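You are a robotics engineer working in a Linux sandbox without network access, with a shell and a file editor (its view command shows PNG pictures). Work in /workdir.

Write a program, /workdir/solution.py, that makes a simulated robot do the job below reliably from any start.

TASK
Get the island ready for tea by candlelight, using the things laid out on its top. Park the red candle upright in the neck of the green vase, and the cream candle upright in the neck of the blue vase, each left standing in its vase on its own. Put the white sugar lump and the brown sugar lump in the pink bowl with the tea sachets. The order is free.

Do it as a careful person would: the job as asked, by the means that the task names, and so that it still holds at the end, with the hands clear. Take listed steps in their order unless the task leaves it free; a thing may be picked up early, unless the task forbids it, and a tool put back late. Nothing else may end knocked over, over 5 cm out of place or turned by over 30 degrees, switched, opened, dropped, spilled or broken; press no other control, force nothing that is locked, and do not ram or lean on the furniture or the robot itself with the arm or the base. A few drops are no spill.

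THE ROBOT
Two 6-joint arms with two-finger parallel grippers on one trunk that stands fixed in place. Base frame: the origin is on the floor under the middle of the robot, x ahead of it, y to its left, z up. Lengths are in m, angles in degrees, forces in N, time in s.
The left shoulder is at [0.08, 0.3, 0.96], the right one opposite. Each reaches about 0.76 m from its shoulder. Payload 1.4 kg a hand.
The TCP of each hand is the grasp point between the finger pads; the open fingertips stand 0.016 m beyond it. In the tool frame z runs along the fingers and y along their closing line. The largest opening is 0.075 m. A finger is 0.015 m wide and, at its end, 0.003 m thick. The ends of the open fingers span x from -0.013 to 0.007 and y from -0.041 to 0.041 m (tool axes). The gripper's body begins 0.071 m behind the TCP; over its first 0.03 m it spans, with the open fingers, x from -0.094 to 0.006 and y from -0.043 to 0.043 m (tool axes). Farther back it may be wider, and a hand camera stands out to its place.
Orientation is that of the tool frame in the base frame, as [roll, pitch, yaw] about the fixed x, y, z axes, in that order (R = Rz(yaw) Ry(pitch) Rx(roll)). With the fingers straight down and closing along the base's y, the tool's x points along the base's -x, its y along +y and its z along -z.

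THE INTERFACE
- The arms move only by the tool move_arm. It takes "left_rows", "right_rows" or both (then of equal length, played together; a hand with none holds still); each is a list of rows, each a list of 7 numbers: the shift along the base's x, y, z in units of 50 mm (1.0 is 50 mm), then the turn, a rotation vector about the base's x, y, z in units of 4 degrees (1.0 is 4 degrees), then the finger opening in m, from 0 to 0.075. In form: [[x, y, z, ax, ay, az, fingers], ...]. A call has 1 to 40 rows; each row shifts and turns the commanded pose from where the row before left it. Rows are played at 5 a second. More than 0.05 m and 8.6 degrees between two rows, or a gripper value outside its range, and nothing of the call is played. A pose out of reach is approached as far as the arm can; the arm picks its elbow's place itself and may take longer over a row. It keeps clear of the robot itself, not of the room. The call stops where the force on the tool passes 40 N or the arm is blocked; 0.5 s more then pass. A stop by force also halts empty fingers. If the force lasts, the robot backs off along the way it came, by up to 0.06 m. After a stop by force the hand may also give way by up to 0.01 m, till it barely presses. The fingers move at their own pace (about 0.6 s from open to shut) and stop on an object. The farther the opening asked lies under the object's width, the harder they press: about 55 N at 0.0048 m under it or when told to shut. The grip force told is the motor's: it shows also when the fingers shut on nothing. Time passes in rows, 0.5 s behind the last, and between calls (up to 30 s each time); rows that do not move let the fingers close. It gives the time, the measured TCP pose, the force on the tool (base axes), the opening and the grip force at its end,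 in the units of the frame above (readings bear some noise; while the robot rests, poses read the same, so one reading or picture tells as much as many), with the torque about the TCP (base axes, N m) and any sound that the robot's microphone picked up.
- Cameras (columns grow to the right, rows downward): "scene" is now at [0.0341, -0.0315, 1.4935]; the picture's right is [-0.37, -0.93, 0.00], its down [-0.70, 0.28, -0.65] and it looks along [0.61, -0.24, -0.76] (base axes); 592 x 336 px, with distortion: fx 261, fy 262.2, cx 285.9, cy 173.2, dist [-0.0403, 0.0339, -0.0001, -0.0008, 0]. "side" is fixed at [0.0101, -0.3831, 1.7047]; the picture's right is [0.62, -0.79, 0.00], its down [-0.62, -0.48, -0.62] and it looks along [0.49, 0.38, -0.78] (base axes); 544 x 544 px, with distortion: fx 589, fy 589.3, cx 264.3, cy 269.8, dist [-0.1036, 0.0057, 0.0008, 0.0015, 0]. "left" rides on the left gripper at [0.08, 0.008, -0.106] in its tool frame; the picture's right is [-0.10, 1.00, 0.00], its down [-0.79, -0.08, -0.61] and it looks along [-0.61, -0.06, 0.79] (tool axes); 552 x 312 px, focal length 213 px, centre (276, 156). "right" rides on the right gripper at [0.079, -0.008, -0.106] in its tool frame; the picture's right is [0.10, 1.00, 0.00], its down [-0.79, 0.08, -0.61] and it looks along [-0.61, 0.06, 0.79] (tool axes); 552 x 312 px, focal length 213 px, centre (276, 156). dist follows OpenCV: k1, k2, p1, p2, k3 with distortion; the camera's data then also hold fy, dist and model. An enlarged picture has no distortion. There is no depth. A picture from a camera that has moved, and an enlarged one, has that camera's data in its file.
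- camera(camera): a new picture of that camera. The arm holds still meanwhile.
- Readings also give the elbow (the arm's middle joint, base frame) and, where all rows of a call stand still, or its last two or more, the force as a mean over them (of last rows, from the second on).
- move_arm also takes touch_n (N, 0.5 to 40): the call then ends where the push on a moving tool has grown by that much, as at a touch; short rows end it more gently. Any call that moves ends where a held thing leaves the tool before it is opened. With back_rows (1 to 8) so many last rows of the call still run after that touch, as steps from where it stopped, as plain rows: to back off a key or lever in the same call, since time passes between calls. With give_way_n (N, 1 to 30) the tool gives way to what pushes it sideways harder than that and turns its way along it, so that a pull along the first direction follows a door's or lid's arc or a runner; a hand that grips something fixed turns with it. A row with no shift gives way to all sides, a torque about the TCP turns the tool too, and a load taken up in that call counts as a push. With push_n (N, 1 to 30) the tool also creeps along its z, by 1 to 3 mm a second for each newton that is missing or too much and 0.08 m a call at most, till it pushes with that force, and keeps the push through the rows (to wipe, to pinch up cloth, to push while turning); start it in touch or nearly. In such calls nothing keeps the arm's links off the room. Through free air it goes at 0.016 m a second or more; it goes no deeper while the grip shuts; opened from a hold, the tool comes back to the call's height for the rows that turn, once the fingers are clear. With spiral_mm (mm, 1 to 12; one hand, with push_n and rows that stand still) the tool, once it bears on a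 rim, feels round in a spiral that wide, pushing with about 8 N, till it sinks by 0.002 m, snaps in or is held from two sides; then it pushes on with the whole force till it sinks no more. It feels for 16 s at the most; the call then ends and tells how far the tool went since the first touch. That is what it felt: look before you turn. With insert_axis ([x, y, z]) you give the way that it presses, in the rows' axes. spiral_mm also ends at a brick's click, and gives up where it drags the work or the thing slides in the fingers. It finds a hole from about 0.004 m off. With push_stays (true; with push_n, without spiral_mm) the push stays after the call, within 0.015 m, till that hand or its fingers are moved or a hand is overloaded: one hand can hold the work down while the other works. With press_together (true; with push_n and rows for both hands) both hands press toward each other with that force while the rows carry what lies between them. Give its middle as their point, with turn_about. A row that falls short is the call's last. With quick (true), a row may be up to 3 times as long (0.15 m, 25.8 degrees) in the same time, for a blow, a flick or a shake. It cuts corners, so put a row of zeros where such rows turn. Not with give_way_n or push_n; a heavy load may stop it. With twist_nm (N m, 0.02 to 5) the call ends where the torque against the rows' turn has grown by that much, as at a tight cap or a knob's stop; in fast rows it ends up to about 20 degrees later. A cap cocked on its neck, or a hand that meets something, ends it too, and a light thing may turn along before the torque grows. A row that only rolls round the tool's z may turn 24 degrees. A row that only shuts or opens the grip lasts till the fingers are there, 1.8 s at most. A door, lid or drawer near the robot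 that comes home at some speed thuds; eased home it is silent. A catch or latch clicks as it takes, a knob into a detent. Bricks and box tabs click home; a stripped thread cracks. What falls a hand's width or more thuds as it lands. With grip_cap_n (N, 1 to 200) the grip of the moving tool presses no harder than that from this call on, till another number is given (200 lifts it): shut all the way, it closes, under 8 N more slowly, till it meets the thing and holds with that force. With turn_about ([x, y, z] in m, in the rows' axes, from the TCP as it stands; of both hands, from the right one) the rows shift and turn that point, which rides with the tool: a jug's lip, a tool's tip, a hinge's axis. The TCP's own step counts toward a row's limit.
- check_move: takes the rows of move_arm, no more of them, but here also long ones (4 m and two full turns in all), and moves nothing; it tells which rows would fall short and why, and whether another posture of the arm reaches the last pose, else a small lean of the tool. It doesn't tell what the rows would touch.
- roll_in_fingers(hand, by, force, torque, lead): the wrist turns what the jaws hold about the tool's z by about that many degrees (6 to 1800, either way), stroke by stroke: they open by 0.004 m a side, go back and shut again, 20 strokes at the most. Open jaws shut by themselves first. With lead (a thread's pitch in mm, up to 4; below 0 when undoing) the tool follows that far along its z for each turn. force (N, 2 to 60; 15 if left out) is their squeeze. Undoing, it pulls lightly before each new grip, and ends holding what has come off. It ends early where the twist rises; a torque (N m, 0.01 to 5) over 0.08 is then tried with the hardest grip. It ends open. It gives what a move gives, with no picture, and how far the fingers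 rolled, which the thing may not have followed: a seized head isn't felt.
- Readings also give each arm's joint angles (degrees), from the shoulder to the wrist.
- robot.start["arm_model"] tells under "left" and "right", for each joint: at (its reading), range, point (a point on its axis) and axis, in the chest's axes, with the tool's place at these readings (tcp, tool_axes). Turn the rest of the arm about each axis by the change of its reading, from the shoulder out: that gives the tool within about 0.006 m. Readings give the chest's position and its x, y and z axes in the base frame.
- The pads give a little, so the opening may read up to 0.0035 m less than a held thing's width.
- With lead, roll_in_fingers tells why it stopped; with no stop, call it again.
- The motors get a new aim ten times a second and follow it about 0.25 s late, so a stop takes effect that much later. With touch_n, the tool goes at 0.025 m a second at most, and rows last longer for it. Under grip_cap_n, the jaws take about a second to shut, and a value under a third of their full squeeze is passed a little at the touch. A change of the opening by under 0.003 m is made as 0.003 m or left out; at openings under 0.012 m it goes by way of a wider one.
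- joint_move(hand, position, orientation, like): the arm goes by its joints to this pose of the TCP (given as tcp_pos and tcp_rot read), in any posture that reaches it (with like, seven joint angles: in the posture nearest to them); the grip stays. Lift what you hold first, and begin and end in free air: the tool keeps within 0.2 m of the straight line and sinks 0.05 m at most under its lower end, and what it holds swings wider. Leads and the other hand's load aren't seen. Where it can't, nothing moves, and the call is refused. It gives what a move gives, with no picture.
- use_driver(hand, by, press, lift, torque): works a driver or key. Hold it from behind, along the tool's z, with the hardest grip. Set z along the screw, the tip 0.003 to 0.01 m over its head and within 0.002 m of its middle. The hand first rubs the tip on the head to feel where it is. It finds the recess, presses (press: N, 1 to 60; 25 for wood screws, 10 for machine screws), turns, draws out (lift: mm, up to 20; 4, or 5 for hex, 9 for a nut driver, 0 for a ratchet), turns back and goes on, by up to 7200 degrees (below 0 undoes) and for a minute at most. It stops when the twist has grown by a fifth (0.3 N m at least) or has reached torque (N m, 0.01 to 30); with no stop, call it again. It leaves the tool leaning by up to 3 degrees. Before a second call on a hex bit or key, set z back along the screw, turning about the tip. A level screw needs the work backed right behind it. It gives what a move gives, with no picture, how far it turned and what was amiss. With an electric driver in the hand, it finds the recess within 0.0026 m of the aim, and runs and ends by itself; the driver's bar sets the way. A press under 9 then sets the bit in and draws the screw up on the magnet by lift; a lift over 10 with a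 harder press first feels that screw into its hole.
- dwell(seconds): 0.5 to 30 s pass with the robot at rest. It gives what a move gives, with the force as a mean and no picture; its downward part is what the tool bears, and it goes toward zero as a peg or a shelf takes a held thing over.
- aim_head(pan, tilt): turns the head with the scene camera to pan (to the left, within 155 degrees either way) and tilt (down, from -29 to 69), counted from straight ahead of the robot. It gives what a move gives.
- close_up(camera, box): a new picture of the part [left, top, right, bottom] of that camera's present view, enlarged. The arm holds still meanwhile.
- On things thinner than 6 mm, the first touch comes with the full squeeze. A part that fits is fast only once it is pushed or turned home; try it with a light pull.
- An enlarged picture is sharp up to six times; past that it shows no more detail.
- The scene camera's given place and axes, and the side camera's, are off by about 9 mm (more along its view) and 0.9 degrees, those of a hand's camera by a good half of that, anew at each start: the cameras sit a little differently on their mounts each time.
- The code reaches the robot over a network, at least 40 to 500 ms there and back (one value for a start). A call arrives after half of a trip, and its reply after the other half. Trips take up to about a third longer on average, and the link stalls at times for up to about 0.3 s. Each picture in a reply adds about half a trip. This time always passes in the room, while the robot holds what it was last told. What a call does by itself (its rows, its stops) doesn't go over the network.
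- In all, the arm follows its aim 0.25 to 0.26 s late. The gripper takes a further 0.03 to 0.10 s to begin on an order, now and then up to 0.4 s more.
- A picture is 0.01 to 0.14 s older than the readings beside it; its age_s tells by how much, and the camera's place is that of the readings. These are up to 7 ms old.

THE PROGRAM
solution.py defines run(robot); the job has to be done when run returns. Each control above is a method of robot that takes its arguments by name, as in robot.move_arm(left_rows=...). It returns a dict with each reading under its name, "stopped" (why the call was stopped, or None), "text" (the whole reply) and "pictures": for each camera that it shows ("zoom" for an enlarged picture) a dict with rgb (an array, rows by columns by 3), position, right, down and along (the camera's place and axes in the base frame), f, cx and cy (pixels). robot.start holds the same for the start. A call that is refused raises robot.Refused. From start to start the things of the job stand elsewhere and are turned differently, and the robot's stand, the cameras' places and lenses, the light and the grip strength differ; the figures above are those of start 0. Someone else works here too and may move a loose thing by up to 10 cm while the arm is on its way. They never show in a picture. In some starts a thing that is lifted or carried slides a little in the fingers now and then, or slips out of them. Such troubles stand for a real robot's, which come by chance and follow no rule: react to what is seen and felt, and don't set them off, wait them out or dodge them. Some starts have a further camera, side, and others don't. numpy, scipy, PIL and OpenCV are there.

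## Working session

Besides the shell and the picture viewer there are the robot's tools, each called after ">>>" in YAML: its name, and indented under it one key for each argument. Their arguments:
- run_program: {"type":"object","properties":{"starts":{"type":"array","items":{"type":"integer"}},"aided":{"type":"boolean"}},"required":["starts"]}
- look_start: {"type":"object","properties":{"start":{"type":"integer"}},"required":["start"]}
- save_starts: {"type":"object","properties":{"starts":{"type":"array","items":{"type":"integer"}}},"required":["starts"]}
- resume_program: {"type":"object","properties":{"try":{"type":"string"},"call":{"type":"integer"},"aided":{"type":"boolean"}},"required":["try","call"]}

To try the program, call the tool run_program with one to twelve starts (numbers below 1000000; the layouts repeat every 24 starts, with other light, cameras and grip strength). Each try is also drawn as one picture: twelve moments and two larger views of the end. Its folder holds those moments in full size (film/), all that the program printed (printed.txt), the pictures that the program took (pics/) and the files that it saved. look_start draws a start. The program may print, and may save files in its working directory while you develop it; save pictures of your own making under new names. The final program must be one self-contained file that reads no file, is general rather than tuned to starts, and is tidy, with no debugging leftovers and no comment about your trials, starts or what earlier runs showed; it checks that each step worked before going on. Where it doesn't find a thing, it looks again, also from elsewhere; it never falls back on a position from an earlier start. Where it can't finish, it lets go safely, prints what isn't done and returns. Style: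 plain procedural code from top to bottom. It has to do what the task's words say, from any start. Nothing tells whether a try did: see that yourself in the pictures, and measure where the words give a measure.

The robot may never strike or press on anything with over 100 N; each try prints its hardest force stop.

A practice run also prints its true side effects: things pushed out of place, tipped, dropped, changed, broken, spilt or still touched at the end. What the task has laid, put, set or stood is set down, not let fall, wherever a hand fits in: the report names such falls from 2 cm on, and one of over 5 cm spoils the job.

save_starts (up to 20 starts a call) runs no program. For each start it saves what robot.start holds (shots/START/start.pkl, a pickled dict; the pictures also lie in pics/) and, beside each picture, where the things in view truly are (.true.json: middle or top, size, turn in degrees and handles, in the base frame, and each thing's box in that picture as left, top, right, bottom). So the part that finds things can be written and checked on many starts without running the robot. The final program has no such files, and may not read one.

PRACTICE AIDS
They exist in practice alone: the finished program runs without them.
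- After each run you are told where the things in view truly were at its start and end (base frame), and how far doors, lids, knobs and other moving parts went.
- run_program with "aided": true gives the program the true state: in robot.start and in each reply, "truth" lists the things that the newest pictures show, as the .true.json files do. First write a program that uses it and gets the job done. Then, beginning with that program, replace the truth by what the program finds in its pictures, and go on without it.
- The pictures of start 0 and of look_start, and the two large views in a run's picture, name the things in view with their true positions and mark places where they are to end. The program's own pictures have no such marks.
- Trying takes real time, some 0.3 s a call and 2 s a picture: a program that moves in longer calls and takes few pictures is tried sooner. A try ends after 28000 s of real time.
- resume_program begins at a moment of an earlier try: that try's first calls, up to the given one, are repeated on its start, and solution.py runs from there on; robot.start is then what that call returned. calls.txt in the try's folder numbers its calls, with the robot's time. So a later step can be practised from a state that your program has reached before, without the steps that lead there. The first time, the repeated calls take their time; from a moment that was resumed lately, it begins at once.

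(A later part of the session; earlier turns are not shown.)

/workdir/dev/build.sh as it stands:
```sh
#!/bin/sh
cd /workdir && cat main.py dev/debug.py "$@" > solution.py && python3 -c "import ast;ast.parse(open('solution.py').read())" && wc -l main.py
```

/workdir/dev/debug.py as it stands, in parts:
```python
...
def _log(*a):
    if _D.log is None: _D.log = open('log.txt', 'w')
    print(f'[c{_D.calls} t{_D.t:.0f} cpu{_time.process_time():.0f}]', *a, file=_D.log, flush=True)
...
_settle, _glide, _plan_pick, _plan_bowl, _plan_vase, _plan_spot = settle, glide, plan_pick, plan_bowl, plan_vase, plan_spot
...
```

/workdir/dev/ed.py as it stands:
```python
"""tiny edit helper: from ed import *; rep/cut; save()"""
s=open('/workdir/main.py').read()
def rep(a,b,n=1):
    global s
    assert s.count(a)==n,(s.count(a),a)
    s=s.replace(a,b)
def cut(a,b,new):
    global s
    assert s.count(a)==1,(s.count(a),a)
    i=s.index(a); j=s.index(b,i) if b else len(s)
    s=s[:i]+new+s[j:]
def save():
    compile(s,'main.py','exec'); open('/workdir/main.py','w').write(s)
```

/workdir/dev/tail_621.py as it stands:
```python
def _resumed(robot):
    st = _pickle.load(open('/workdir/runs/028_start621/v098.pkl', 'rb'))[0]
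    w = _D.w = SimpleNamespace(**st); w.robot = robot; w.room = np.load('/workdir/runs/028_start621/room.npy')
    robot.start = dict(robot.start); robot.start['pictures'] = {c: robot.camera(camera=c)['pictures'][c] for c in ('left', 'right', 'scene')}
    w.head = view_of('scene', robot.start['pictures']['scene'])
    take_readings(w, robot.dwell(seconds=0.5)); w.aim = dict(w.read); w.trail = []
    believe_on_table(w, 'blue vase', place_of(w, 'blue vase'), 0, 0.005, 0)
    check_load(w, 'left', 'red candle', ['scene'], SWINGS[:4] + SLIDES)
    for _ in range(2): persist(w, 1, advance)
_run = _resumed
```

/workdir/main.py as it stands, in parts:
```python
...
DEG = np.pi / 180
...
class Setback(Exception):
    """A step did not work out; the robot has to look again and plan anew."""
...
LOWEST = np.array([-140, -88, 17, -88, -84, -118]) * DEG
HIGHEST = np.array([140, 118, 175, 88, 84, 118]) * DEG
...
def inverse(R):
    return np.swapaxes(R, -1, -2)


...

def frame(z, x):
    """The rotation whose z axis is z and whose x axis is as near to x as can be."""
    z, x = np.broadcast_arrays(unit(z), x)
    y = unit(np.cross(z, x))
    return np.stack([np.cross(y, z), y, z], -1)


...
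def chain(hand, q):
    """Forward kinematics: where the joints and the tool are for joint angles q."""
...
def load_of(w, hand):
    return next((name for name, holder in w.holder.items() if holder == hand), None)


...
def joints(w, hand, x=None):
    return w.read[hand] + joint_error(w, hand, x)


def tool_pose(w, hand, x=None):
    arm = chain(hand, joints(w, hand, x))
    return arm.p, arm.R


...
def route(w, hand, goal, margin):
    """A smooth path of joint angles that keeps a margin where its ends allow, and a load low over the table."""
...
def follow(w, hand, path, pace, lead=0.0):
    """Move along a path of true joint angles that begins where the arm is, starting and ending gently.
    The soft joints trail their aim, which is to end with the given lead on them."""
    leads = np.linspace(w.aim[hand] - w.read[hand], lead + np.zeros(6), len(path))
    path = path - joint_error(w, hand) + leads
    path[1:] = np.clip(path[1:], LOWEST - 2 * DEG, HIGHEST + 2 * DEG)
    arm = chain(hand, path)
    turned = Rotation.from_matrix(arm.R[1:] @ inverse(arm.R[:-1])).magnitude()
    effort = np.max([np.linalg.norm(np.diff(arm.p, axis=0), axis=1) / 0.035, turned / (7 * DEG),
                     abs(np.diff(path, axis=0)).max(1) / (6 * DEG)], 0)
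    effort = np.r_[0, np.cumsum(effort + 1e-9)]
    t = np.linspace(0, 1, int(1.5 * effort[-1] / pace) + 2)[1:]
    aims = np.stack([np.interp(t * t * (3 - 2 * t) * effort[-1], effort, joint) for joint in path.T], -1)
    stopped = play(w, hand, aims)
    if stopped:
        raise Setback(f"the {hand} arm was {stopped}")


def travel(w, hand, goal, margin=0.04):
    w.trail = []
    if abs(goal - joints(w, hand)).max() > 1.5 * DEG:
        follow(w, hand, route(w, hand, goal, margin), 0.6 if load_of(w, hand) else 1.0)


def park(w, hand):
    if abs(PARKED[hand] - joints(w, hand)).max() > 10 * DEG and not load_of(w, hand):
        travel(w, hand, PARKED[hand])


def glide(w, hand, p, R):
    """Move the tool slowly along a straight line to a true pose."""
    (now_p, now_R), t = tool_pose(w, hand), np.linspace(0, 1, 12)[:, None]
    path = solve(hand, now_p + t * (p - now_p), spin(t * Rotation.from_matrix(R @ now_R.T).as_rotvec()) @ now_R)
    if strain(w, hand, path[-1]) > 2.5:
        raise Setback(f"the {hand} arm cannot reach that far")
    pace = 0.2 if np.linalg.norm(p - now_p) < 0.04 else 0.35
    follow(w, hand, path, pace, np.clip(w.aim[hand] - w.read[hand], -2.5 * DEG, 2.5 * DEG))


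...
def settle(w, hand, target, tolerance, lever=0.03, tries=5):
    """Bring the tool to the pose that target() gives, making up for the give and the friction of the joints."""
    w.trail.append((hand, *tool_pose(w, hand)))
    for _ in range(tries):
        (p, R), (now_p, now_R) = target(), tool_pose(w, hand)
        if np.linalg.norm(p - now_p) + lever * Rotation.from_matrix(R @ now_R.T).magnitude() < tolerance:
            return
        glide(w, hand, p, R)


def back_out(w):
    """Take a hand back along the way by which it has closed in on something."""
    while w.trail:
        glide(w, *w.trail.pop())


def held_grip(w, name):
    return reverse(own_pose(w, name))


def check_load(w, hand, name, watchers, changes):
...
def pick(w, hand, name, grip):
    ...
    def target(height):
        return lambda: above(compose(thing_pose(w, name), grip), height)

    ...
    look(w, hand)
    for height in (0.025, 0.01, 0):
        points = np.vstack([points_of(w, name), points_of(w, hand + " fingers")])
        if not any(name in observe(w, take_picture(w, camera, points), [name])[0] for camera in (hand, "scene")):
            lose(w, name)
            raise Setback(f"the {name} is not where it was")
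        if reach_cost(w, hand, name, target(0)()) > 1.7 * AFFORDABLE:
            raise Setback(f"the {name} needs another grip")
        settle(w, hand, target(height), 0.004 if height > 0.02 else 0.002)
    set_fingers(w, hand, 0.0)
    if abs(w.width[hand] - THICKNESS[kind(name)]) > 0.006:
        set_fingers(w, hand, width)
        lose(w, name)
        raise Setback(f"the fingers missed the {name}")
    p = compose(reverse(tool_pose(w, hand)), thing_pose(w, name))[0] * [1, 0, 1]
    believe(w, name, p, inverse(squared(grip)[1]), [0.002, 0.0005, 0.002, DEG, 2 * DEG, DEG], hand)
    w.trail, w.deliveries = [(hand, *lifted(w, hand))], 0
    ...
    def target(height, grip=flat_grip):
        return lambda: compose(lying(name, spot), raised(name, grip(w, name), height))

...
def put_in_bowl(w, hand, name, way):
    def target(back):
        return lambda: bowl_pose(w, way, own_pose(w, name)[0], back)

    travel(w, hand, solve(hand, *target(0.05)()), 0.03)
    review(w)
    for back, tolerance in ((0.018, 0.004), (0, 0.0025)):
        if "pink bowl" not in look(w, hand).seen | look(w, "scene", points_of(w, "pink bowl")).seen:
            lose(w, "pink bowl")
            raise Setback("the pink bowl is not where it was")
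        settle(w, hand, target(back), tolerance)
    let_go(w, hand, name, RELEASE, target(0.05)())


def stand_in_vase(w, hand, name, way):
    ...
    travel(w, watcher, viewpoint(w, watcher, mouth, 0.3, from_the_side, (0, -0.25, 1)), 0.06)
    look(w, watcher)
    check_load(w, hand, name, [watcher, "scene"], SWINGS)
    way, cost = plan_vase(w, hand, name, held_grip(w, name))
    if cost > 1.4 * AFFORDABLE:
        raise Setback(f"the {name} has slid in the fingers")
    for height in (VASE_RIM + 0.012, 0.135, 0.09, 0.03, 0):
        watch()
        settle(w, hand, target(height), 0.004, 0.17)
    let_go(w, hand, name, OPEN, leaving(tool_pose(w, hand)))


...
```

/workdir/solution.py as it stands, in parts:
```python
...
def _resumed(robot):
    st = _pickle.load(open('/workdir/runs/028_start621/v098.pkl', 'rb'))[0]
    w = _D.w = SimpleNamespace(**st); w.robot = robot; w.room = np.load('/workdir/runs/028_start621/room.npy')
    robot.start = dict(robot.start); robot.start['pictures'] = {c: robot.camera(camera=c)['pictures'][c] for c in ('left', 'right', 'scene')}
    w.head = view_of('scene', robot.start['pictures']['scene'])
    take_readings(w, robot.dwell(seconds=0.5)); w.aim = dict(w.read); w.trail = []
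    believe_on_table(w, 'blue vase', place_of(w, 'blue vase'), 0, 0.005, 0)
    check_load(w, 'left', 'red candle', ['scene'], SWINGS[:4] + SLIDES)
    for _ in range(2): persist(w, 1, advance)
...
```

```bash
cd /workdir/dev && python3 - <<'EOF'
from ed import *
rep("""    path[1:] = np.clip(path[1:], LOWEST - 2 * DEG, HIGHEST + 2 * DEG)
""","""    path[1:] = np.clip(path[1:], LOWEST, HIGHEST)
""")
rep('''def travel(w, hand, goal, margin=0.04):
    w.trail = []
    if abs(goal - joints(w, hand)).max() > 1.5 * DEG:
        follow(w, hand, route(w, hand, goal, margin), 0.6 if load_of(w, hand) else 1.0)
''','''def travel(w, hand, goal, margin=0.04):
    """Go to some joint angles through free air.  There the joints trail their aim only a little,
    so a longer lead means that the robot has cut its aim short, which is then counted anew."""
    w.trail = []
    if abs(goal - joints(w, hand)).max() > 1.5 * DEG:
        follow(w, hand, route(w, hand, goal, margin), 0.6 if load_of(w, hand) else 1.0)
        if abs(w.aim[hand] - w.read[hand]).max() > 2 * DEG:
            w.aim[hand] = w.read[hand]
''')
rep('''def glide(w, hand, p, R):
''','''def kept_lead(w, hand):
    """The lead of the aim on the joints, cut down where it has built up against something that the tool touches."""
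    aimed, read = chain(hand, w.aim[hand]), chain(hand, w.read[hand])
    excess = max(np.linalg.norm(aimed.p - read.p) / 0.035, angle_between(aimed.R, read.R) / (5 * DEG), 1)
    return (w.aim[hand] - w.read[hand]) / excess


def glide(w, hand, p, R):
''')
rep("""    follow(w, hand, path, pace, np.clip(w.aim[hand] - w.read[hand], -2.5 * DEG, 2.5 * DEG))
""","""    follow(w, hand, path, pace, kept_lead(w, hand))
""")
rep('''def frame(z, x):
''','''def angle_between(R, other):
    return Rotation.from_matrix(R @ inverse(other)).magnitude()


def frame(z, x):
''')
rep("""    turned = Rotation.from_matrix(arm.R[1:] @ inverse(arm.R[:-1])).magnitude()
""","""    turned = angle_between(arm.R[1:], arm.R[:-1])
""")
rep('''    """Bring the tool to the pose that target() gives, making up for the give and the friction of the joints."""
    w.trail.append((hand, *tool_pose(w, hand)))
    for _ in range(tries):
        (p, R), (now_p, now_R) = target(), tool_pose(w, hand)
        if np.linalg.norm(p - now_p) + lever * Rotation.from_matrix(R @ now_R.T).magnitude() < tolerance:
            return
        glide(w, hand, p, R)
''','''    """Bring the tool to the pose that target() gives, making up for the give and the friction of the joints.
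    Gives how far off it stays, a turn counted by the given lever."""
    def miss():
        (p, R), (now_p, now_R) = target(), tool_pose(w, hand)
        return np.linalg.norm(p - now_p) + lever * angle_between(R, now_R)

    w.trail.append((hand, *tool_pose(w, hand)))
    for _ in range(tries):
        if miss() < tolerance:
            break
        glide(w, hand, *target())
    return miss()


def close_in(w, hand, target, tolerance, lever=0.03):
    """Settle at a pose that the next step depends on."""
    if settle(w, hand, target, tolerance, lever) > 0.01:
        raise Setback(f"the {hand} hand does not get to its place")
''')
rep("        settle(w, hand, target(height), 0.004 if height > 0.02 else 0.002)","        close_in(w, hand, target(height), 0.004 if height > 0.02 else 0.002)")
rep("        settle(w, hand, target(back), tolerance)","        close_in(w, hand, target(back), tolerance)")
rep("        settle(w, hand, target(height), 0.004, 0.17)","        close_in(w, hand, target(height), 0.004, 0.17)")
save()
EOF
cd /workdir && diff dev/main_026.py main.py | grep -c '^[<>]'; awk 'length>120' main.py | wc -l
cat >> dev/debug.py <<'EOF'
def settle(w, hand, *a, **k):
    r = _settle(w, hand, *a, **k); _log(f'   settled {r*1000:.1f}'); return r
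_follow = follow
def follow(w, hand, path, pace, lead=None):
    _follow(w, hand, path, pace, 0.0 if lead is None else lead)
    if lead is None: _log('   travelled', hand, 'lead', np.degrees(w.aim[hand] - w.read[hand]), 'RESYNC' if abs(w.aim[hand] - w.read[hand]).max() > 2 * DEG else '')
EOF
sh dev/build.sh dev/tail_621.py
```

```text
48
0
1612 main.py
```

```bash
cd /workdir && sed -i 's/w.aim = dict(w.read); w.trail = \[\]/w.aim = dict(w.read); w.aim["left"] = w.aim["left"] + np.array([-1.2, -0.6, 1.5, -1.4, -3.9, -1.6]) * DEG; w.trail = []/' dev/tail_621.py && cat dev/main_026.py dev/debug.py dev/tail_621.py > solution.py && python3 - <<'EOF'
s=open('/workdir/solution.py').read()
s=s.replace("_log(f'   settled {r*1000:.1f}'); return r","return r")
open('/workdir/solution.py','w').write(s)
EOF
```

```text
(no output)
```

>>> resume_program:
  try: "027_start621"
  call: 274
  aided: true

```text
start 621: the program ran to its end; ended at 645 s after 57 calls; force stops 0; side effects: none; picture: runs/030_start621/film.png
truly, at the start (base frame, m): dinner candle middle [0.59, 0.11, 0.92], turned -135.0 degrees; dinner candle middle [0.534, 0.166, 0.92], turned -135.0 degrees; sugar lump middle [0.428, 0.207, 0.917], turned -172.0 degrees; tea bowl middle [0.759, 0.327, 0.955], turned -135.0 degrees; brown sugar lump middle [0.599, -0.004, 0.917], turned -90.0 degrees; vase middle [0.502, 0.276, 0.99], turned -135.0 degrees
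truly, at the end (base frame, m): dinner candle middle [0.713, 0.07, 1.019], turned -160.0 degrees; dinner candle middle [0.508, 0.271, 1.019], turned 1.0 degrees; sugar lump middle [0.759, 0.336, 0.975], turned -95.0 degrees; tea bowl middle [0.759, 0.327, 0.955], turned -135.0 degrees; brown sugar lump middle [0.762, 0.318, 0.972], turned -101.0 degrees
calls 57 pics 19 t 643.7 cpu 8
```

```bash
cd /workdir && sh dev/build.sh dev/tail_621.py
```

```text
1612 main.py
```

>>> resume_program:
  try: "027_start621"
  call: 274
  aided: true

```text
start 621: the program ran to its end; ended at 620 s after 40 calls; force stops 0; side effects: none; picture: runs/031_start621/film.png
truly, at the start (base frame, m): dinner candle middle [0.59, 0.11, 0.92], turned -135.0 degrees; dinner candle middle [0.534, 0.166, 0.92], turned -135.0 degrees; sugar lump middle [0.428, 0.207, 0.917], turned -172.0 degrees; tea bowl middle [0.759, 0.327, 0.955], turned -135.0 degrees; brown sugar lump middle [0.599, -0.004, 0.917], turned -90.0 degrees; vase middle [0.502, 0.276, 0.99], turned -135.0 degrees
truly, at the end (base frame, m): dinner candle middle [0.707, 0.07, 1.019], turned -137.0 degrees; dinner candle middle [0.508, 0.271, 1.019], turned 1.0 degrees; sugar lump middle [0.759, 0.336, 0.975], turned -95.0 degrees; tea bowl middle [0.759, 0.327, 0.955], turned -135.0 degrees; brown sugar lump middle [0.762, 0.318, 0.972], turned -101.0 degrees
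calls 40 pics 19 t 619.5 cpu 8
```

```bash
cd /workdir && for r in $(ls -d runs/03[01]_start621); do echo == $r; grep -E "glide|settled|travelled|PRINT|plan_vase|AT GOAL" $r/log.txt | cut -c1-175 | awk '/glide/{l=$0; n++; next} {if (n) print n, "x", l; n=0; print}' | head -24; python3 dev/settles.py $(basename $r) | grep -E "foot|try 5"; done
```

```text
== runs/030_start621
[c6 t542 cpu1]   plan_vase left [-15.2   7.4] 4 0.07
[c8 t558 cpu3]    travelled left lead [ 1.5  1.9 -5.5  6.4  2.5 -1.1] RESYNC
[c11 t568 cpu3]    travelled right lead [ 0.   1.  -0.8  0.4 -0.5 -0.3] 
[c15 t568 cpu5]   plan_vase left [-15.    8.1] 4 0.08
26 x [c52 t624 cpu6]    glide asked [ -0.5 -13.4  16.1  -1.7  -0.6   0. ] miss [ 5.2  0.7 16.9] dq [ 0.2  0.5 -1.4 -2.3 -0.1  0. ] lead [ 1.1 -1.1 -1.   4.8  2.6 -0.4]
[c53 t634 cpu8]    travelled left lead [ 1.9  3.2 -2.7  3.3  3.1  0.7] RESYNC
[c55 t644 cpu8]    travelled right lead [-0.1 -0.2  0.4  0.   0.3  0.3] 
[c56 t644 cpu8] AT GOAL red candle True e[-3.1 25.7  3. ] yaw157 tilt est88.1 true90
    miss after try 5 5 [5.5 7.2 8.1 8.2]
    foot [7.  7.8 8.1 8.1]
== runs/031_start621
[c6 t542 cpu1]   plan_vase left [-15.2   7.4] 4 0.07
[c8 t557 cpu3]    travelled left lead [ 1.4  1.8 -5.1  5.9  2.4 -1.2] RESYNC
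[c11 t568 cpu3]    travelled right lead [-0.   0.9 -0.8  0.1 -0.7 -0.5] 
[c15 t568 cpu5]   plan_vase left [-13.5   8. ] 4 0.08
2 x [c19 t576 cpu5]    glide asked [-0.  -0.6 -1.5  1.   0.3  0.1] miss [ 0.4  1.6 -0.8] dq [ 0.1 -0.   0.1  0.1 -0.1 -0.2] lead [-0.  -1.2 -0.3  0.2  0.6  0.3]
[c19 t576 cpu5]    settled 2.8
1 x [c22 t580 cpu5]    glide asked [ 0.1 -1.3  8.8 -5.6  0.2 -0.1] miss [0.5 1.4 1.9] dq [ 0.   0.1 -0.3 -0.  -0.3 -0.1] lead [ 0.  -1.3 -0.   0.3  0.9  0.3]
[c22 t580 cpu5]    settled 3.9
2 x [c26 t586 cpu5]    glide asked [-0.   1.6  0.4 -0.1  0.  -0.1] miss [ 0.  -0.3 -2.2] dq [ 0.  -0.1  0.5 -0.3  0.1 -0.3] lead [ 0.1  0.3 -0.1  0.6  0.9  0.4]
[c26 t586 cpu5]    settled 3.0
1 x [c29 t589 cpu6]    glide asked [ 0.   0.8  9.7 -8.1  0.1  0. ] miss [-0.6  1.2  0. ] dq [ 0.  -0.2  0.   0.4 -0.2  0.1] lead [ 0.1  0.4 -0.1  0.2  1.   0.3]
[c29 t589 cpu6]    settled 2.4
1 x [c32 t593 cpu6]    glide asked [-0.1  0.3  5.4 -5.7  0.2 -0.1] miss [1.6 0.4 1.9] dq [ 0.1  0.3 -1.   0.7  0.2  0. ] lead [-0.   0.1  0.9 -0.5  0.8  0.3]
[c32 t593 cpu6]    settled 2.8
1 x [c34 t598 cpu6]    glide asked [ -0.6 -13.5  15.1  -0.5  -0.5  -0. ] miss [  3.4   1.6 -10.9] dq [ 0.4  1.   0.2 -0.2  0.4 -0. ] lead [-0.3 -0.9  0.2  1.3  0.5  0.3]
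[c36 t610 cpu7]    travelled left lead [ 1.2 -0.2  0.5  1.2  1.7  0.7] 
[c38 t620 cpu7]    travelled right lead [-0.5  0.3 -0.6  0.5  0.3  0.3] 
[c39 t620 cpu7] AT GOAL red candle True e[ 1.4 26.3  1.6] yaw127 tilt est89.3 true90
    foot [1.2 1.2 1.2 1.2]
```

```bash
cd /workdir && sh dev/build.sh && cp main.py dev/main_032.py
```

```text
1612 main.py
```

>>> run_program:
  starts: [643,645,667,669,626,637,625,639,644,646,627,638]
  aided: false

```text
start 643: the program ran to its end; ended at 655 s after 335 calls; force stops 0; side effects: none; picture: runs/032_start643/film.png
truly, at the start (base frame, m): dinner candle middle [0.59, 0.11, 0.92], turned -135.0 degrees; dinner candle middle [0.534, 0.166, 0.92], turned -135.0 degrees; sugar lump middle [0.421, 0.113, 0.917], turned 146.0 degrees; tea bowl middle [0.759, 0.327, 0.955], turned -135.0 degrees; brown sugar lump middle [0.665, -0.112, 0.917], turned -96.0 degrees; vase middle [0.502, 0.276, 0.99], turned -135.0 degrees
truly, at the end (base frame, m): dinner candle middle [0.709, 0.071, 1.019], turned -135.0 degrees; dinner candle middle [0.503, 0.276, 1.019], turned -127.0 degrees; sugar lump middle [0.755, 0.338, 0.975], turned 95.0 degrees; tea bowl middle [0.759, 0.327, 0.955], turned -135.0 degrees; brown sugar lump middle [0.756, 0.315, 0.973], turned -85.0 degrees
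truly, parts that move: near island cupboard door turns from 0 (shut) to 100 (open) degrees: 0 at the start, 0 to 0 on the way, 0 at the end
setback: the cream candle has slipped out of the fingers
setback: the left hand does not get to its place
calls 335 pics 149 t 654.3 cpu 69

start 645: the program ran to its end; ended at 632 s after 340 calls; force stops 0; side effects: none; picture: runs/032_start645/film.png
truly, at the start (base frame, m): dinner candle middle [0.59, 0.11, 0.92], turned -135.0 degrees; dinner candle middle [0.534, 0.166, 0.92], turned -135.0 degrees; sugar lump middle [0.428, 0.207, 0.917], turned -172.0 degrees; tea bowl middle [0.759, 0.327, 0.955], turned -135.0 degrees; brown sugar lump middle [0.599, -0.004, 0.917], turned -90.0 degrees; vase middle [0.502, 0.276, 0.99], turned -135.0 degrees
truly, at the end (base frame, m): dinner candle middle [0.708, 0.07, 1.019], turned -138.0 degrees; dinner candle middle [0.506, 0.275, 1.019], turned -142.0 degrees; sugar lump middle [0.761, 0.357, 0.976], turned -113.0 degrees; tea bowl middle [0.759, 0.327, 0.955], turned -135.0 degrees; brown sugar lump middle [0.756, 0.319, 0.972], turned -94.0 degrees
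truly, parts that move: near island cupboard door turns from 0 (shut) to 100 (open) degrees: 0 at the start, 0 to 0 on the way, 0 at the end
setback: the cream candle has slipped out of the fingers
setback: the red candle has slipped out of the fingers
calls 340 pics 141 t 631.8 cpu 54

start 667: the program ran to its end; ended at 680 s after 334 calls; force stops 0; side effects: none; picture: runs/032_start667/film.png
truly, at the start (base frame, m): dinner candle middle [0.59, 0.11, 0.92], turned -135.0 degrees; vase top [0.707, 0.071, 0.914], turned -135.0 degrees; dinner candle middle [0.534, 0.166, 0.92], turned -135.0 degrees; vase top [0.502, 0.276, 0.914], turned -135.0 degrees; sugar lump middle [0.421, 0.113, 0.917], turned 146.0 degrees; tea bowl middle [0.759, 0.327, 0.955], turned -135.0 degrees; brown sugar lump middle [0.665, -0.112, 0.917], turned -96.0 degrees; vase middle [0.502, 0.276, 0.99], turned -135.0 degrees
truly, at the end (base frame, m): dinner candle middle [0.71, 0.069, 1.019], turned -80.0 degrees; dinner candle middle [0.506, 0.275, 1.019], turned -26.0 degrees; vase top [0.502, 0.276, 0.914], turned -135.0 degrees; sugar lump middle [0.756, 0.344, 0.975], turned 95.0 degrees; tea bowl middle [0.759, 0.327, 0.955], turned -135.0 degrees; brown sugar lump middle [0.758, 0.318, 0.973], turned -85.0 degrees
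truly, parts that move: near island cupboard door turns from 0 (shut) to 100 (open) degrees: 0 at the start, 0 to 0 on the way, 0 at the end
setback: the cream candle has slipped out of the fingers
setback: the left hand does not get to its place
calls 334 pics 147 t 678.8 cpu 67

start 669: the program ran to its end; ended at 553 s after 274 calls; force stops 0; side effects: none; picture: runs/032_start669/film.png
truly, at the start (base frame, m): dinner candle middle [0.59, 0.11, 0.92], turned -135.0 degrees; dinner candle middle [0.534, 0.166, 0.92], turned -135.0 degrees; sugar lump middle [0.428, 0.207, 0.917], turned -172.0 degrees; tea bowl middle [0.759, 0.327, 0.955], turned -135.0 degrees; brown sugar lump middle [0.599, -0.004, 0.917], turned -90.0 degrees; vase middle [0.502, 0.276, 0.99], turned -135.0 degrees
truly, at the end (base frame, m): dinner candle middle [0.708, 0.071, 1.019], turned -131.0 degrees; dinner candle middle [0.506, 0.276, 1.019], turned -134.0 degrees; sugar lump middle [0.771, 0.337, 0.974], turned -121.0 degrees; tea bowl middle [0.759, 0.327, 0.955], turned -135.0 degrees; brown sugar lump middle [0.757, 0.316, 0.972], turned -92.0 degrees
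truly, parts that move: near island cupboard door turns from 0 (shut) to 100 (open) degrees: 0 at the start, 0 to 0 on the way, 0 at the end
setback: the left hand does not get to its place
calls 274 pics 120 t 552.7 cpu 52

start 626: the program ran to its end; ended at 570 s after 285 calls; force stops 0; side effects: brown sugar lump was let fall 4 cm into its place; picture: runs/032_start626/film.png
truly, at the start (base frame, m): dinner candle middle [0.545, 0.21, 0.92], turned -180.0 degrees; dinner candle middle [0.545, 0.29, 0.92], turned -180.0 degrees; vase top [0.6, 0.39, 0.914], turned -180.0 degrees; sugar lump middle [0.447, 0.34, 0.917], turned 157.0 degrees; tea bowl middle [0.818, 0.245, 0.955], turned 180.0 degrees; brown sugar lump middle [0.445, 0.104, 0.917], turned 78.0 degrees; vase middle [0.6, 0.39, 0.99], turned -180.0 degrees; front left burner cap middle [0.64, -0.365, 0.941], turned -180.0 degrees; vase middle [0.6, 0.1, 0.99], turned -180.0 degrees; top island drawer middle [0.619, -0.52, 0.761], slid to 0.0 (shut 0.0, open 0.445); near island cupboard door middle [0.425, 0.175, 0.508], turned to 0.0 degrees (shut 0.0, open 100.0); left pan support middle [0.74, -0.365, 0.942], turned -90.0 degrees
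truly, at the end (base frame, m): dinner candle middle [0.6, 0.101, 1.019], turned -159.0 degrees; dinner candle middle [0.599, 0.389, 1.019], turned -83.0 degrees; sugar lump middle [0.794, 0.252, 0.973], turned 48.0 degrees; tea bowl middle [0.818, 0.245, 0.955], turned 180.0 degrees; brown sugar lump middle [0.783, 0.212, 0.951], turned 39.0 degrees; rear right hob knob middle [0.497, -0.595, 0.928], turned to 0.0 degrees (shut 0.0, open 150.0); front left hob knob middle [0.497, -0.525, 0.928], turned to 0.0 degrees (shut 0.0, open 150.0); front right hob knob middle [0.497, -0.665, 0.928], turned to 0.0 degrees (shut 0.0, open 150.0); rear left hob knob middle [0.497, -0.455, 0.928], turned to 0.0 degrees (shut 0.0, open 150.0)
truly, parts that move: top island drawer slides from 0 (shut) to 445 (open) mm: 0 at the start, 0 to 0 on the way, 0 at the end; near island cupboard door turns from 0 (shut) to 100 (open) degrees: 0 at the start, 0 to 0 on the way, 0 at the end; front left hob knob turns from 0 (shut) to 150 (open) degrees: 0 at the start, 0 to 0 on the way, 0 at the end; rear right hob knob turns from 0 (shut) to 150 (open) degrees: 0 at the start, 0 to 0 on the way, 0 at the end; rear left hob knob turns from 0 (shut) to 150 (open) degrees: 0 at the start, 0 to 0 on the way, 0 at the end; front right hob knob turns from 0 (shut) to 150 (open) degrees: 0 at the start, 0 to 0 on the way, 0 at the end
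calls 285 pics 130 t 569.4 cpu 56

start 637: the program ran to its end; ended at 532 s after 282 calls; force stops 0; side effects: none; picture: runs/032_start637/film.png
truly, at the start (base frame, m): dinner candle middle [0.545, 0.21, 0.92], turned -180.0 degrees; dinner candle middle [0.545, 0.29, 0.92], turned -180.0 degrees; sugar lump middle [0.423, 0.395, 0.917], turned -159.0 degrees; tea bowl middle [0.818, 0.245, 0.955], turned 180.0 degrees; brown sugar lump middle [0.439, -0.006, 0.917], turned -126.0 degrees; rear left hob knob middle [0.497, -0.455, 0.928], turned to 0.0 degrees (shut 0.0, open 150.0); front left hob knob middle [0.497, -0.525, 0.928], turned to 0.0 degrees (shut 0.0, open 150.0); vase middle [0.6, 0.39, 0.99], turned -180.0 degrees; front left burner cap middle [0.64, -0.365, 0.941], turned -180.0 degrees; rear right hob knob middle [0.497, -0.595, 0.928], turned to 0.0 degrees (shut 0.0, open 150.0); vase middle [0.6, 0.1, 0.99], turned -180.0 degrees; top island drawer middle [0.619, -0.52, 0.761], slid to 0.0 (shut 0.0, open 0.445); front right hob knob middle [0.497, -0.665, 0.928], turned to 0.0 degrees (shut 0.0, open 150.0); near island cupboard door middle [0.425, 0.175, 0.508], turned to 0.0 degrees (shut 0.0, open 100.0); left pan support middle [0.74, -0.365, 0.942], turned -90.0 degrees
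truly, at the end (base frame, m): dinner candle middle [0.601, 0.099, 1.019], turned -114.0 degrees; dinner candle middle [0.599, 0.389, 1.019], turned -61.0 degrees; sugar lump middle [0.797, 0.252, 0.973], turned 49.0 degrees; tea bowl middle [0.818, 0.245, 0.955], turned 179.0 degrees; brown sugar lump middle [0.801, 0.234, 0.972], turned -96.0 degrees; rear right hob knob middle [0.497, -0.595, 0.928], turned to 0.0 degrees (shut 0.0, open 150.0); front left hob knob middle [0.497, -0.525, 0.928], turned to 0.0 degrees (shut 0.0, open 150.0); front right hob knob middle [0.497, -0.665, 0.928], turned to 0.0 degrees (shut 0.0, open 150.0); rear left hob knob middle [0.497, -0.455, 0.928], turned to 0.0 degrees (shut 0.0, open 150.0)
truly, parts that move: rear left hob knob turns from 0 (shut) to 150 (open) degrees: 0 at the start, 0 to 0 on the way, 0 at the end; front left hob knob turns from 0 (shut) to 150 (open) degrees: 0 at the start, 0 to 0 on the way, 0 at the end; rear right hob knob turns from 0 (shut) to 150 (open) degrees: 0 at the start, 0 to 0 on the way, 0 at the end; top island drawer slides from 0 (shut) to 445 (open) mm: 0 at the start, 0 to 0 on the way, 0 at the end; front right hob knob turns from 0 (shut) to 150 (open) degrees: 0 at the start, 0 to 0 on the way, 0 at the end; near island cupboard door turns from 0 (shut) to 100 (open) degrees: 0 at the start, 0 to 0 on the way, 0 at the end
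calls 282 pics 129 t 532.0 cpu 51

start 625: the program ran to its end; ended at 520 s after 280 calls; force stops 0; side effects: none; picture: runs/032_start625/film.png
truly, at the start (base frame, m): dinner candle middle [0.495, -0.34, 0.92], turned -180.0 degrees; dinner candle middle [0.495, -0.26, 0.92], turned -180.0 degrees; sugar lump middle [0.441, -0.119, 0.917], turned 39.0 degrees; tea bowl middle [0.768, -0.305, 0.955], turned 180.0 degrees; brown sugar lump middle [0.4, -0.568, 0.917], turned 147.0 degrees; vase middle [0.55, -0.45, 0.99], turned -180.0 degrees; vase middle [0.55, -0.16, 0.99], turned -180.0 degrees; near island cupboard door middle [0.375, -0.375, 0.508], turned to 0.0 degrees (shut 0.0, open 100.0)
truly, at the end (base frame, m): dinner candle middle [0.55, -0.448, 1.019], turned -177.0 degrees; dinner candle middle [0.548, -0.16, 1.019], turned -179.0 degrees; sugar lump middle [0.759, -0.296, 0.974], turned -130.0 degrees; tea bowl middle [0.768, -0.305, 0.955], turned 180.0 degrees; brown sugar lump middle [0.756, -0.321, 0.972], turned 50.0 degrees
truly, parts that move: near island cupboard door turns from 0 (shut) to 100 (open) degrees: 0 at the start, 0 to 0 on the way, 0 at the end; rear left hob knob turns from 0 (shut) to 150 (open) degrees: 0 at the start, 0 to 0 on the way, 0 at the end
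calls 280 pics 129 t 520.0 cpu 53

start 639: the program ran to its end; ended at 585 s after 296 calls; force stops 0; side effects: none; picture: runs/032_start639/film.png
truly, at the start (base frame, m): dinner candle middle [0.495, -0.09, 0.92], turned -180.0 degrees; dinner candle middle [0.495, -0.01, 0.92], turned -180.0 degrees; vase top [0.55, 0.09, 0.914], turned -180.0 degrees; sugar lump middle [0.449, 0.077, 0.917], turned -31.0 degrees; tea bowl middle [0.768, -0.055, 0.955], turned 180.0 degrees; brown sugar lump middle [0.407, -0.282, 0.917], turned 76.0 degrees; vase middle [0.55, 0.09, 0.99], turned -180.0 degrees; vase middle [0.55, -0.2, 0.99], turned -180.0 degrees; rear left hob knob middle [0.447, -0.755, 0.928], turned to 0.0 degrees (shut 0.0, open 150.0); front left burner cap middle [0.59, -0.665, 0.941], turned -180.0 degrees
truly, at the end (base frame, m): dinner candle middle [0.55, -0.199, 1.019], turned -110.0 degrees; dinner candle middle [0.554, 0.089, 1.019], turned -108.0 degrees; vase top [0.55, 0.09, 0.914], turned 180.0 degrees; sugar lump middle [0.764, -0.043, 0.973], turned -61.0 degrees; tea bowl middle [0.768, -0.055, 0.955], turned 180.0 degrees; brown sugar lump middle [0.743, -0.071, 0.971], turned 122.0 degrees; rear left hob knob middle [0.447, -0.755, 0.928], turned to 0.0 degrees (shut 0.0, open 150.0)
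truly, parts that move: rear left hob knob turns from 0 (shut) to 150 (open) degrees: 0 at the start, 0 to 0 on the way, 0 at the end
calls 296 pics 129 t 584.9 cpu 59

start 644: the program ran to its end; ended at 568 s after 283 calls; force stops 0; side effects: none; picture: runs/032_start644/film.png
truly, at the start (base frame, m): dinner candle middle [0.495, -0.09, 0.92], turned -180.0 degrees; dinner candle middle [0.495, -0.01, 0.92], turned -180.0 degrees; sugar lump middle [0.402, 0.154, 0.917], turned -25.0 degrees; tea bowl middle [0.768, -0.055, 0.955], turned 180.0 degrees; brown sugar lump middle [0.529, -0.29, 0.917], turned 59.0 degrees; vase middle [0.55, 0.09, 0.99], turned -180.0 degrees; vase middle [0.55, -0.2, 0.99], turned -180.0 degrees; front left burner cap middle [0.59, -0.665, 0.941], turned -180.0 degrees
truly, at the end (base frame, m): dinner candle middle [0.549, -0.199, 1.019], turned 157.0 degrees; dinner candle middle [0.554, 0.087, 1.019], turned -58.0 degrees; sugar lump middle [0.759, -0.046, 0.973], turned -56.0 degrees; tea bowl middle [0.768, -0.055, 0.955], turned -180.0 degrees; brown sugar lump middle [0.765, -0.07, 0.972], turned -10.0 degrees; rear left hob knob middle [0.447, -0.755, 0.928], turned to 0.0 degrees (shut 0.0, open 150.0)
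truly, parts that move: rear left hob knob turns from 0 (shut) to 150 (open) degrees: 0 at the start, 0 to 0 on the way, 0 at the end; near island cupboard door turns from 0 (shut) to 100 (open) degrees: 0 at the start, 0 to 0 on the way, 0 at the end
calls 283 pics 129 t 568.0 cpu 62

start 646: the program ran to its end; ended at 599 s after 283 calls; force stops 0; side effects: brown sugar lump was let fall 3 cm into its place; picture: runs/032_start646/film.png
truly, at the start (base frame, m): dinner candle middle [0.495, -0.09, 0.92], turned -180.0 degrees; dinner candle middle [0.495, -0.01, 0.92], turned -180.0 degrees; vase top [0.55, 0.09, 0.914], turned -180.0 degrees; sugar lump middle [0.414, 0.135, 0.917], turned -63.0 degrees; tea bowl middle [0.768, -0.055, 0.955], turned 180.0 degrees; brown sugar lump middle [0.397, -0.241, 0.917], turned 132.0 degrees; vase middle [0.55, 0.09, 0.99], turned -180.0 degrees; vase middle [0.55, -0.2, 0.99], turned -180.0 degrees; rear left hob knob middle [0.447, -0.755, 0.928], turned to 0.0 degrees (shut 0.0, open 150.0); front left burner cap middle [0.59, -0.665, 0.941], turned -180.0 degrees
truly, at the end (base frame, m): dinner candle middle [0.549, -0.201, 1.019], turned -140.0 degrees; dinner candle middle [0.557, 0.093, 1.019], turned -115.0 degrees; vase top [0.55, 0.09, 0.914], turned -180.0 degrees; sugar lump middle [0.758, -0.053, 0.972], turned -94.0 degrees; tea bowl middle [0.767, -0.054, 0.955], turned -179.0 degrees; brown sugar lump middle [0.719, -0.077, 0.958], turned 40.0 degrees; rear left hob knob middle [0.447, -0.755, 0.928], turned to 0.0 degrees (shut 0.0, open 150.0)
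truly, parts that move: rear left hob knob turns from 0 (shut) to 150 (open) degrees: 0 at the start, 0 to 0 on the way, 0 at the end; near island cupboard door turns from 0 (shut) to 100 (open) degrees: 0 at the start, 0 to 0 on the way, 0 at the end
calls 283 pics 129 t 598.6 cpu 63

start 627: the program ran to its end; ended at 705 s after 351 calls; force stops 0; side effects: none; picture: runs/032_start627/film.png
truly, at the start (base frame, m): dinner candle middle [0.495, -0.14, 0.92], turned -180.0 degrees; dinner candle middle [0.495, -0.06, 0.92], turned -180.0 degrees; vase top [0.55, 0.04, 0.914], turned -180.0 degrees; sugar lump middle [0.385, 0.123, 0.917], turned 137.0 degrees; tea bowl middle [0.768, -0.105, 0.955], turned 180.0 degrees; brown sugar lump middle [0.402, -0.196, 0.917], turned -106.0 degrees; vase middle [0.55, -0.25, 0.99], turned -180.0 degrees; vase middle [0.55, 0.04, 0.99], turned -180.0 degrees; near island cupboard door middle [0.375, -0.175, 0.508], turned to 0.0 degrees (shut 0.0, open 100.0)
truly, at the end (base frame, m): dinner candle middle [0.55, -0.25, 1.019], turned -139.0 degrees; dinner candle middle [0.552, 0.039, 1.019], turned 16.0 degrees; vase top [0.55, 0.04, 0.914], turned 180.0 degrees; sugar lump middle [0.753, -0.092, 0.973], turned 122.0 degrees; tea bowl middle [0.768, -0.105, 0.955], turned 180.0 degrees; brown sugar lump middle [0.742, -0.134, 0.967], turned -48.0 degrees
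truly, parts that move: near island cupboard door turns from 0 (shut) to 100 (open) degrees: 0 at the start, 0 to 0 on the way, 0 at the end; rear left hob knob turns from 0 (shut) to 150 (open) degrees: 0 at the start, 0 to 0 on the way, 0 at the end
setback: the cream candle has slipped out of the fingers
calls 351 pics 158 t 704.7 cpu 73

start 638: the program ran to its end; ended at 666 s after 292 calls; force stops 0; side effects: none; picture: runs/032_start638/film.png
truly, at the start (base frame, m): dinner candle middle [0.495, -0.14, 0.92], turned -180.0 degrees; dinner candle middle [0.495, -0.06, 0.92], turned -180.0 degrees; sugar lump middle [0.433, 0.102, 0.917], turned -164.0 degrees; tea bowl middle [0.768, -0.105, 0.955], turned 180.0 degrees; brown sugar lump middle [0.396, -0.208, 0.917], turned -30.0 degrees; vase middle [0.55, -0.25, 0.99], turned -180.0 degrees; vase middle [0.55, 0.04, 0.99], turned -180.0 degrees; near island cupboard door middle [0.375, -0.175, 0.508], turned to 0.0 degrees (shut 0.0, open 100.0)
truly, at the end (base frame, m): dinner candle middle [0.547, -0.25, 1.019], turned -91.0 degrees; dinner candle middle [0.548, 0.035, 1.019], turned -78.0 degrees; sugar lump middle [0.768, -0.095, 0.973], turned -150.0 degrees; tea bowl middle [0.768, -0.105, 0.955], turned 180.0 degrees; brown sugar lump middle [0.749, -0.119, 0.972], turned -68.0 degrees
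truly, parts that move: near island cupboard door turns from 0 (shut) to 100 (open) degrees: 0 at the start, 0 to 0 on the way, 0 at the end; rear left hob knob turns from 0 (shut) to 150 (open) degrees: 0 at the start, 0 to 0 on the way, 0 at the end
calls 292 pics 129 t 664.2 cpu 58
```

```bash
cd /workdir; python3 dev/settles.py 032_; grep -c RESYNC runs/032_*/log.txt | tr '\n' ' '; echo; grep -h "out of reach" runs/032_*/log.txt | cut -c1-260 | head; grep -h "settled" runs/032_*/log.txt | awk '{print $NF}' | sort -n | tail -8 | tr '\n' ' '
```

```text
pick ok  297 tries [182  60  20  16  19] P [ 5.2 15.7 20.9] R [0.7 2.2 2.9]
    miss after try 2 115 [2.  4.3 6.1 8.4]
    miss after try 3 55 [2.2 4.1 8.4 8.8]
    miss after try 5 19 [1.7 2.7 3.3 3.3]
pick sat 4 tries [3 0 0 0 1] P [10.6 22.2 22.3] R [1.1 2.  2. ]
    miss after try 2 1 [4.6 4.6 4.6 4.6]
    miss after try 3 1 [3.9 3.9 3.9 3.9]
    miss after try 5 1 [3.7 3.7 3.7 3.7]
set_down ok  69 tries [39 24  4  2] P [ 5.2 15.1 17.1] R [0.8 1.7 1.9]
    miss after try 2 30 [2.3 5.1 8.6 9.7]
    miss after try 3 6 [1.8 4.1 5.5 5.7]
put_in_bowl ok  72 tries [44 12  7  2  6  0  1] P [ 9.  20.9 21.9] R [0.7 2.4 3.5]
    miss after try 2 28 [3.  5.2 7.2 7.7]
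    miss after try 3 16 [3.1 6.7 7.5 7.5]
    miss after try 5 7 [ 4.5  7.8  9.8 10. ]
put_in_bowl sat 2 tries [1 1] P [ 8.5 11.9 11.9] R [0.6 0.6 0.6]
    miss after try 2 1 [1.7 1.7 1.7 1.7]
stand_in_vase ok  148 tries [69 49 14  8  6  1  0  1] P [ 7.5 22.3 23.5] R [1.5 2.8 3. ]
    miss after try 2 79 [1.9 5.4 7.2 7.5]
    miss after try 3 30 [2.9 5.2 7.  7.2]
    miss after try 5 8 [ 5.7 11.1 11.6 11.7]
    foot [1.  1.8 4.2 4.5]
[('032_start643', 293, 'stand_in_vase', [13.0, 5.0, 4.0, 4.0, 11.0, 6.0, 3.0, 18.0]), ('032_start667', 295, 'stand_in_vase', [11.0, 8.0, 4.0, 4.0, 12.0, 4.0]), ('032_start669', 110, 'put_in_bowl', [5.0, 5.0, 5.0, 7.0, 10.0, 18.0, 4.0])]
runs/032_start625/log.txt:0 runs/032_start626/log.txt:0 runs/032_start627/log.txt:0 runs/032_start637/log.txt:0 runs/032_start638/log.txt:0 runs/032_start639/log.txt:0 runs/032_start643/log.txt:2 runs/032_start644/log.txt:0 runs/032_start645/log.txt:1 runs/032_start646/log.txt:0 runs/032_start667/log.txt:3 runs/032_start669/log.txt:1 
6.9 7.0 7.5 7.6 8.4 11.0 13.4 14.9 
```

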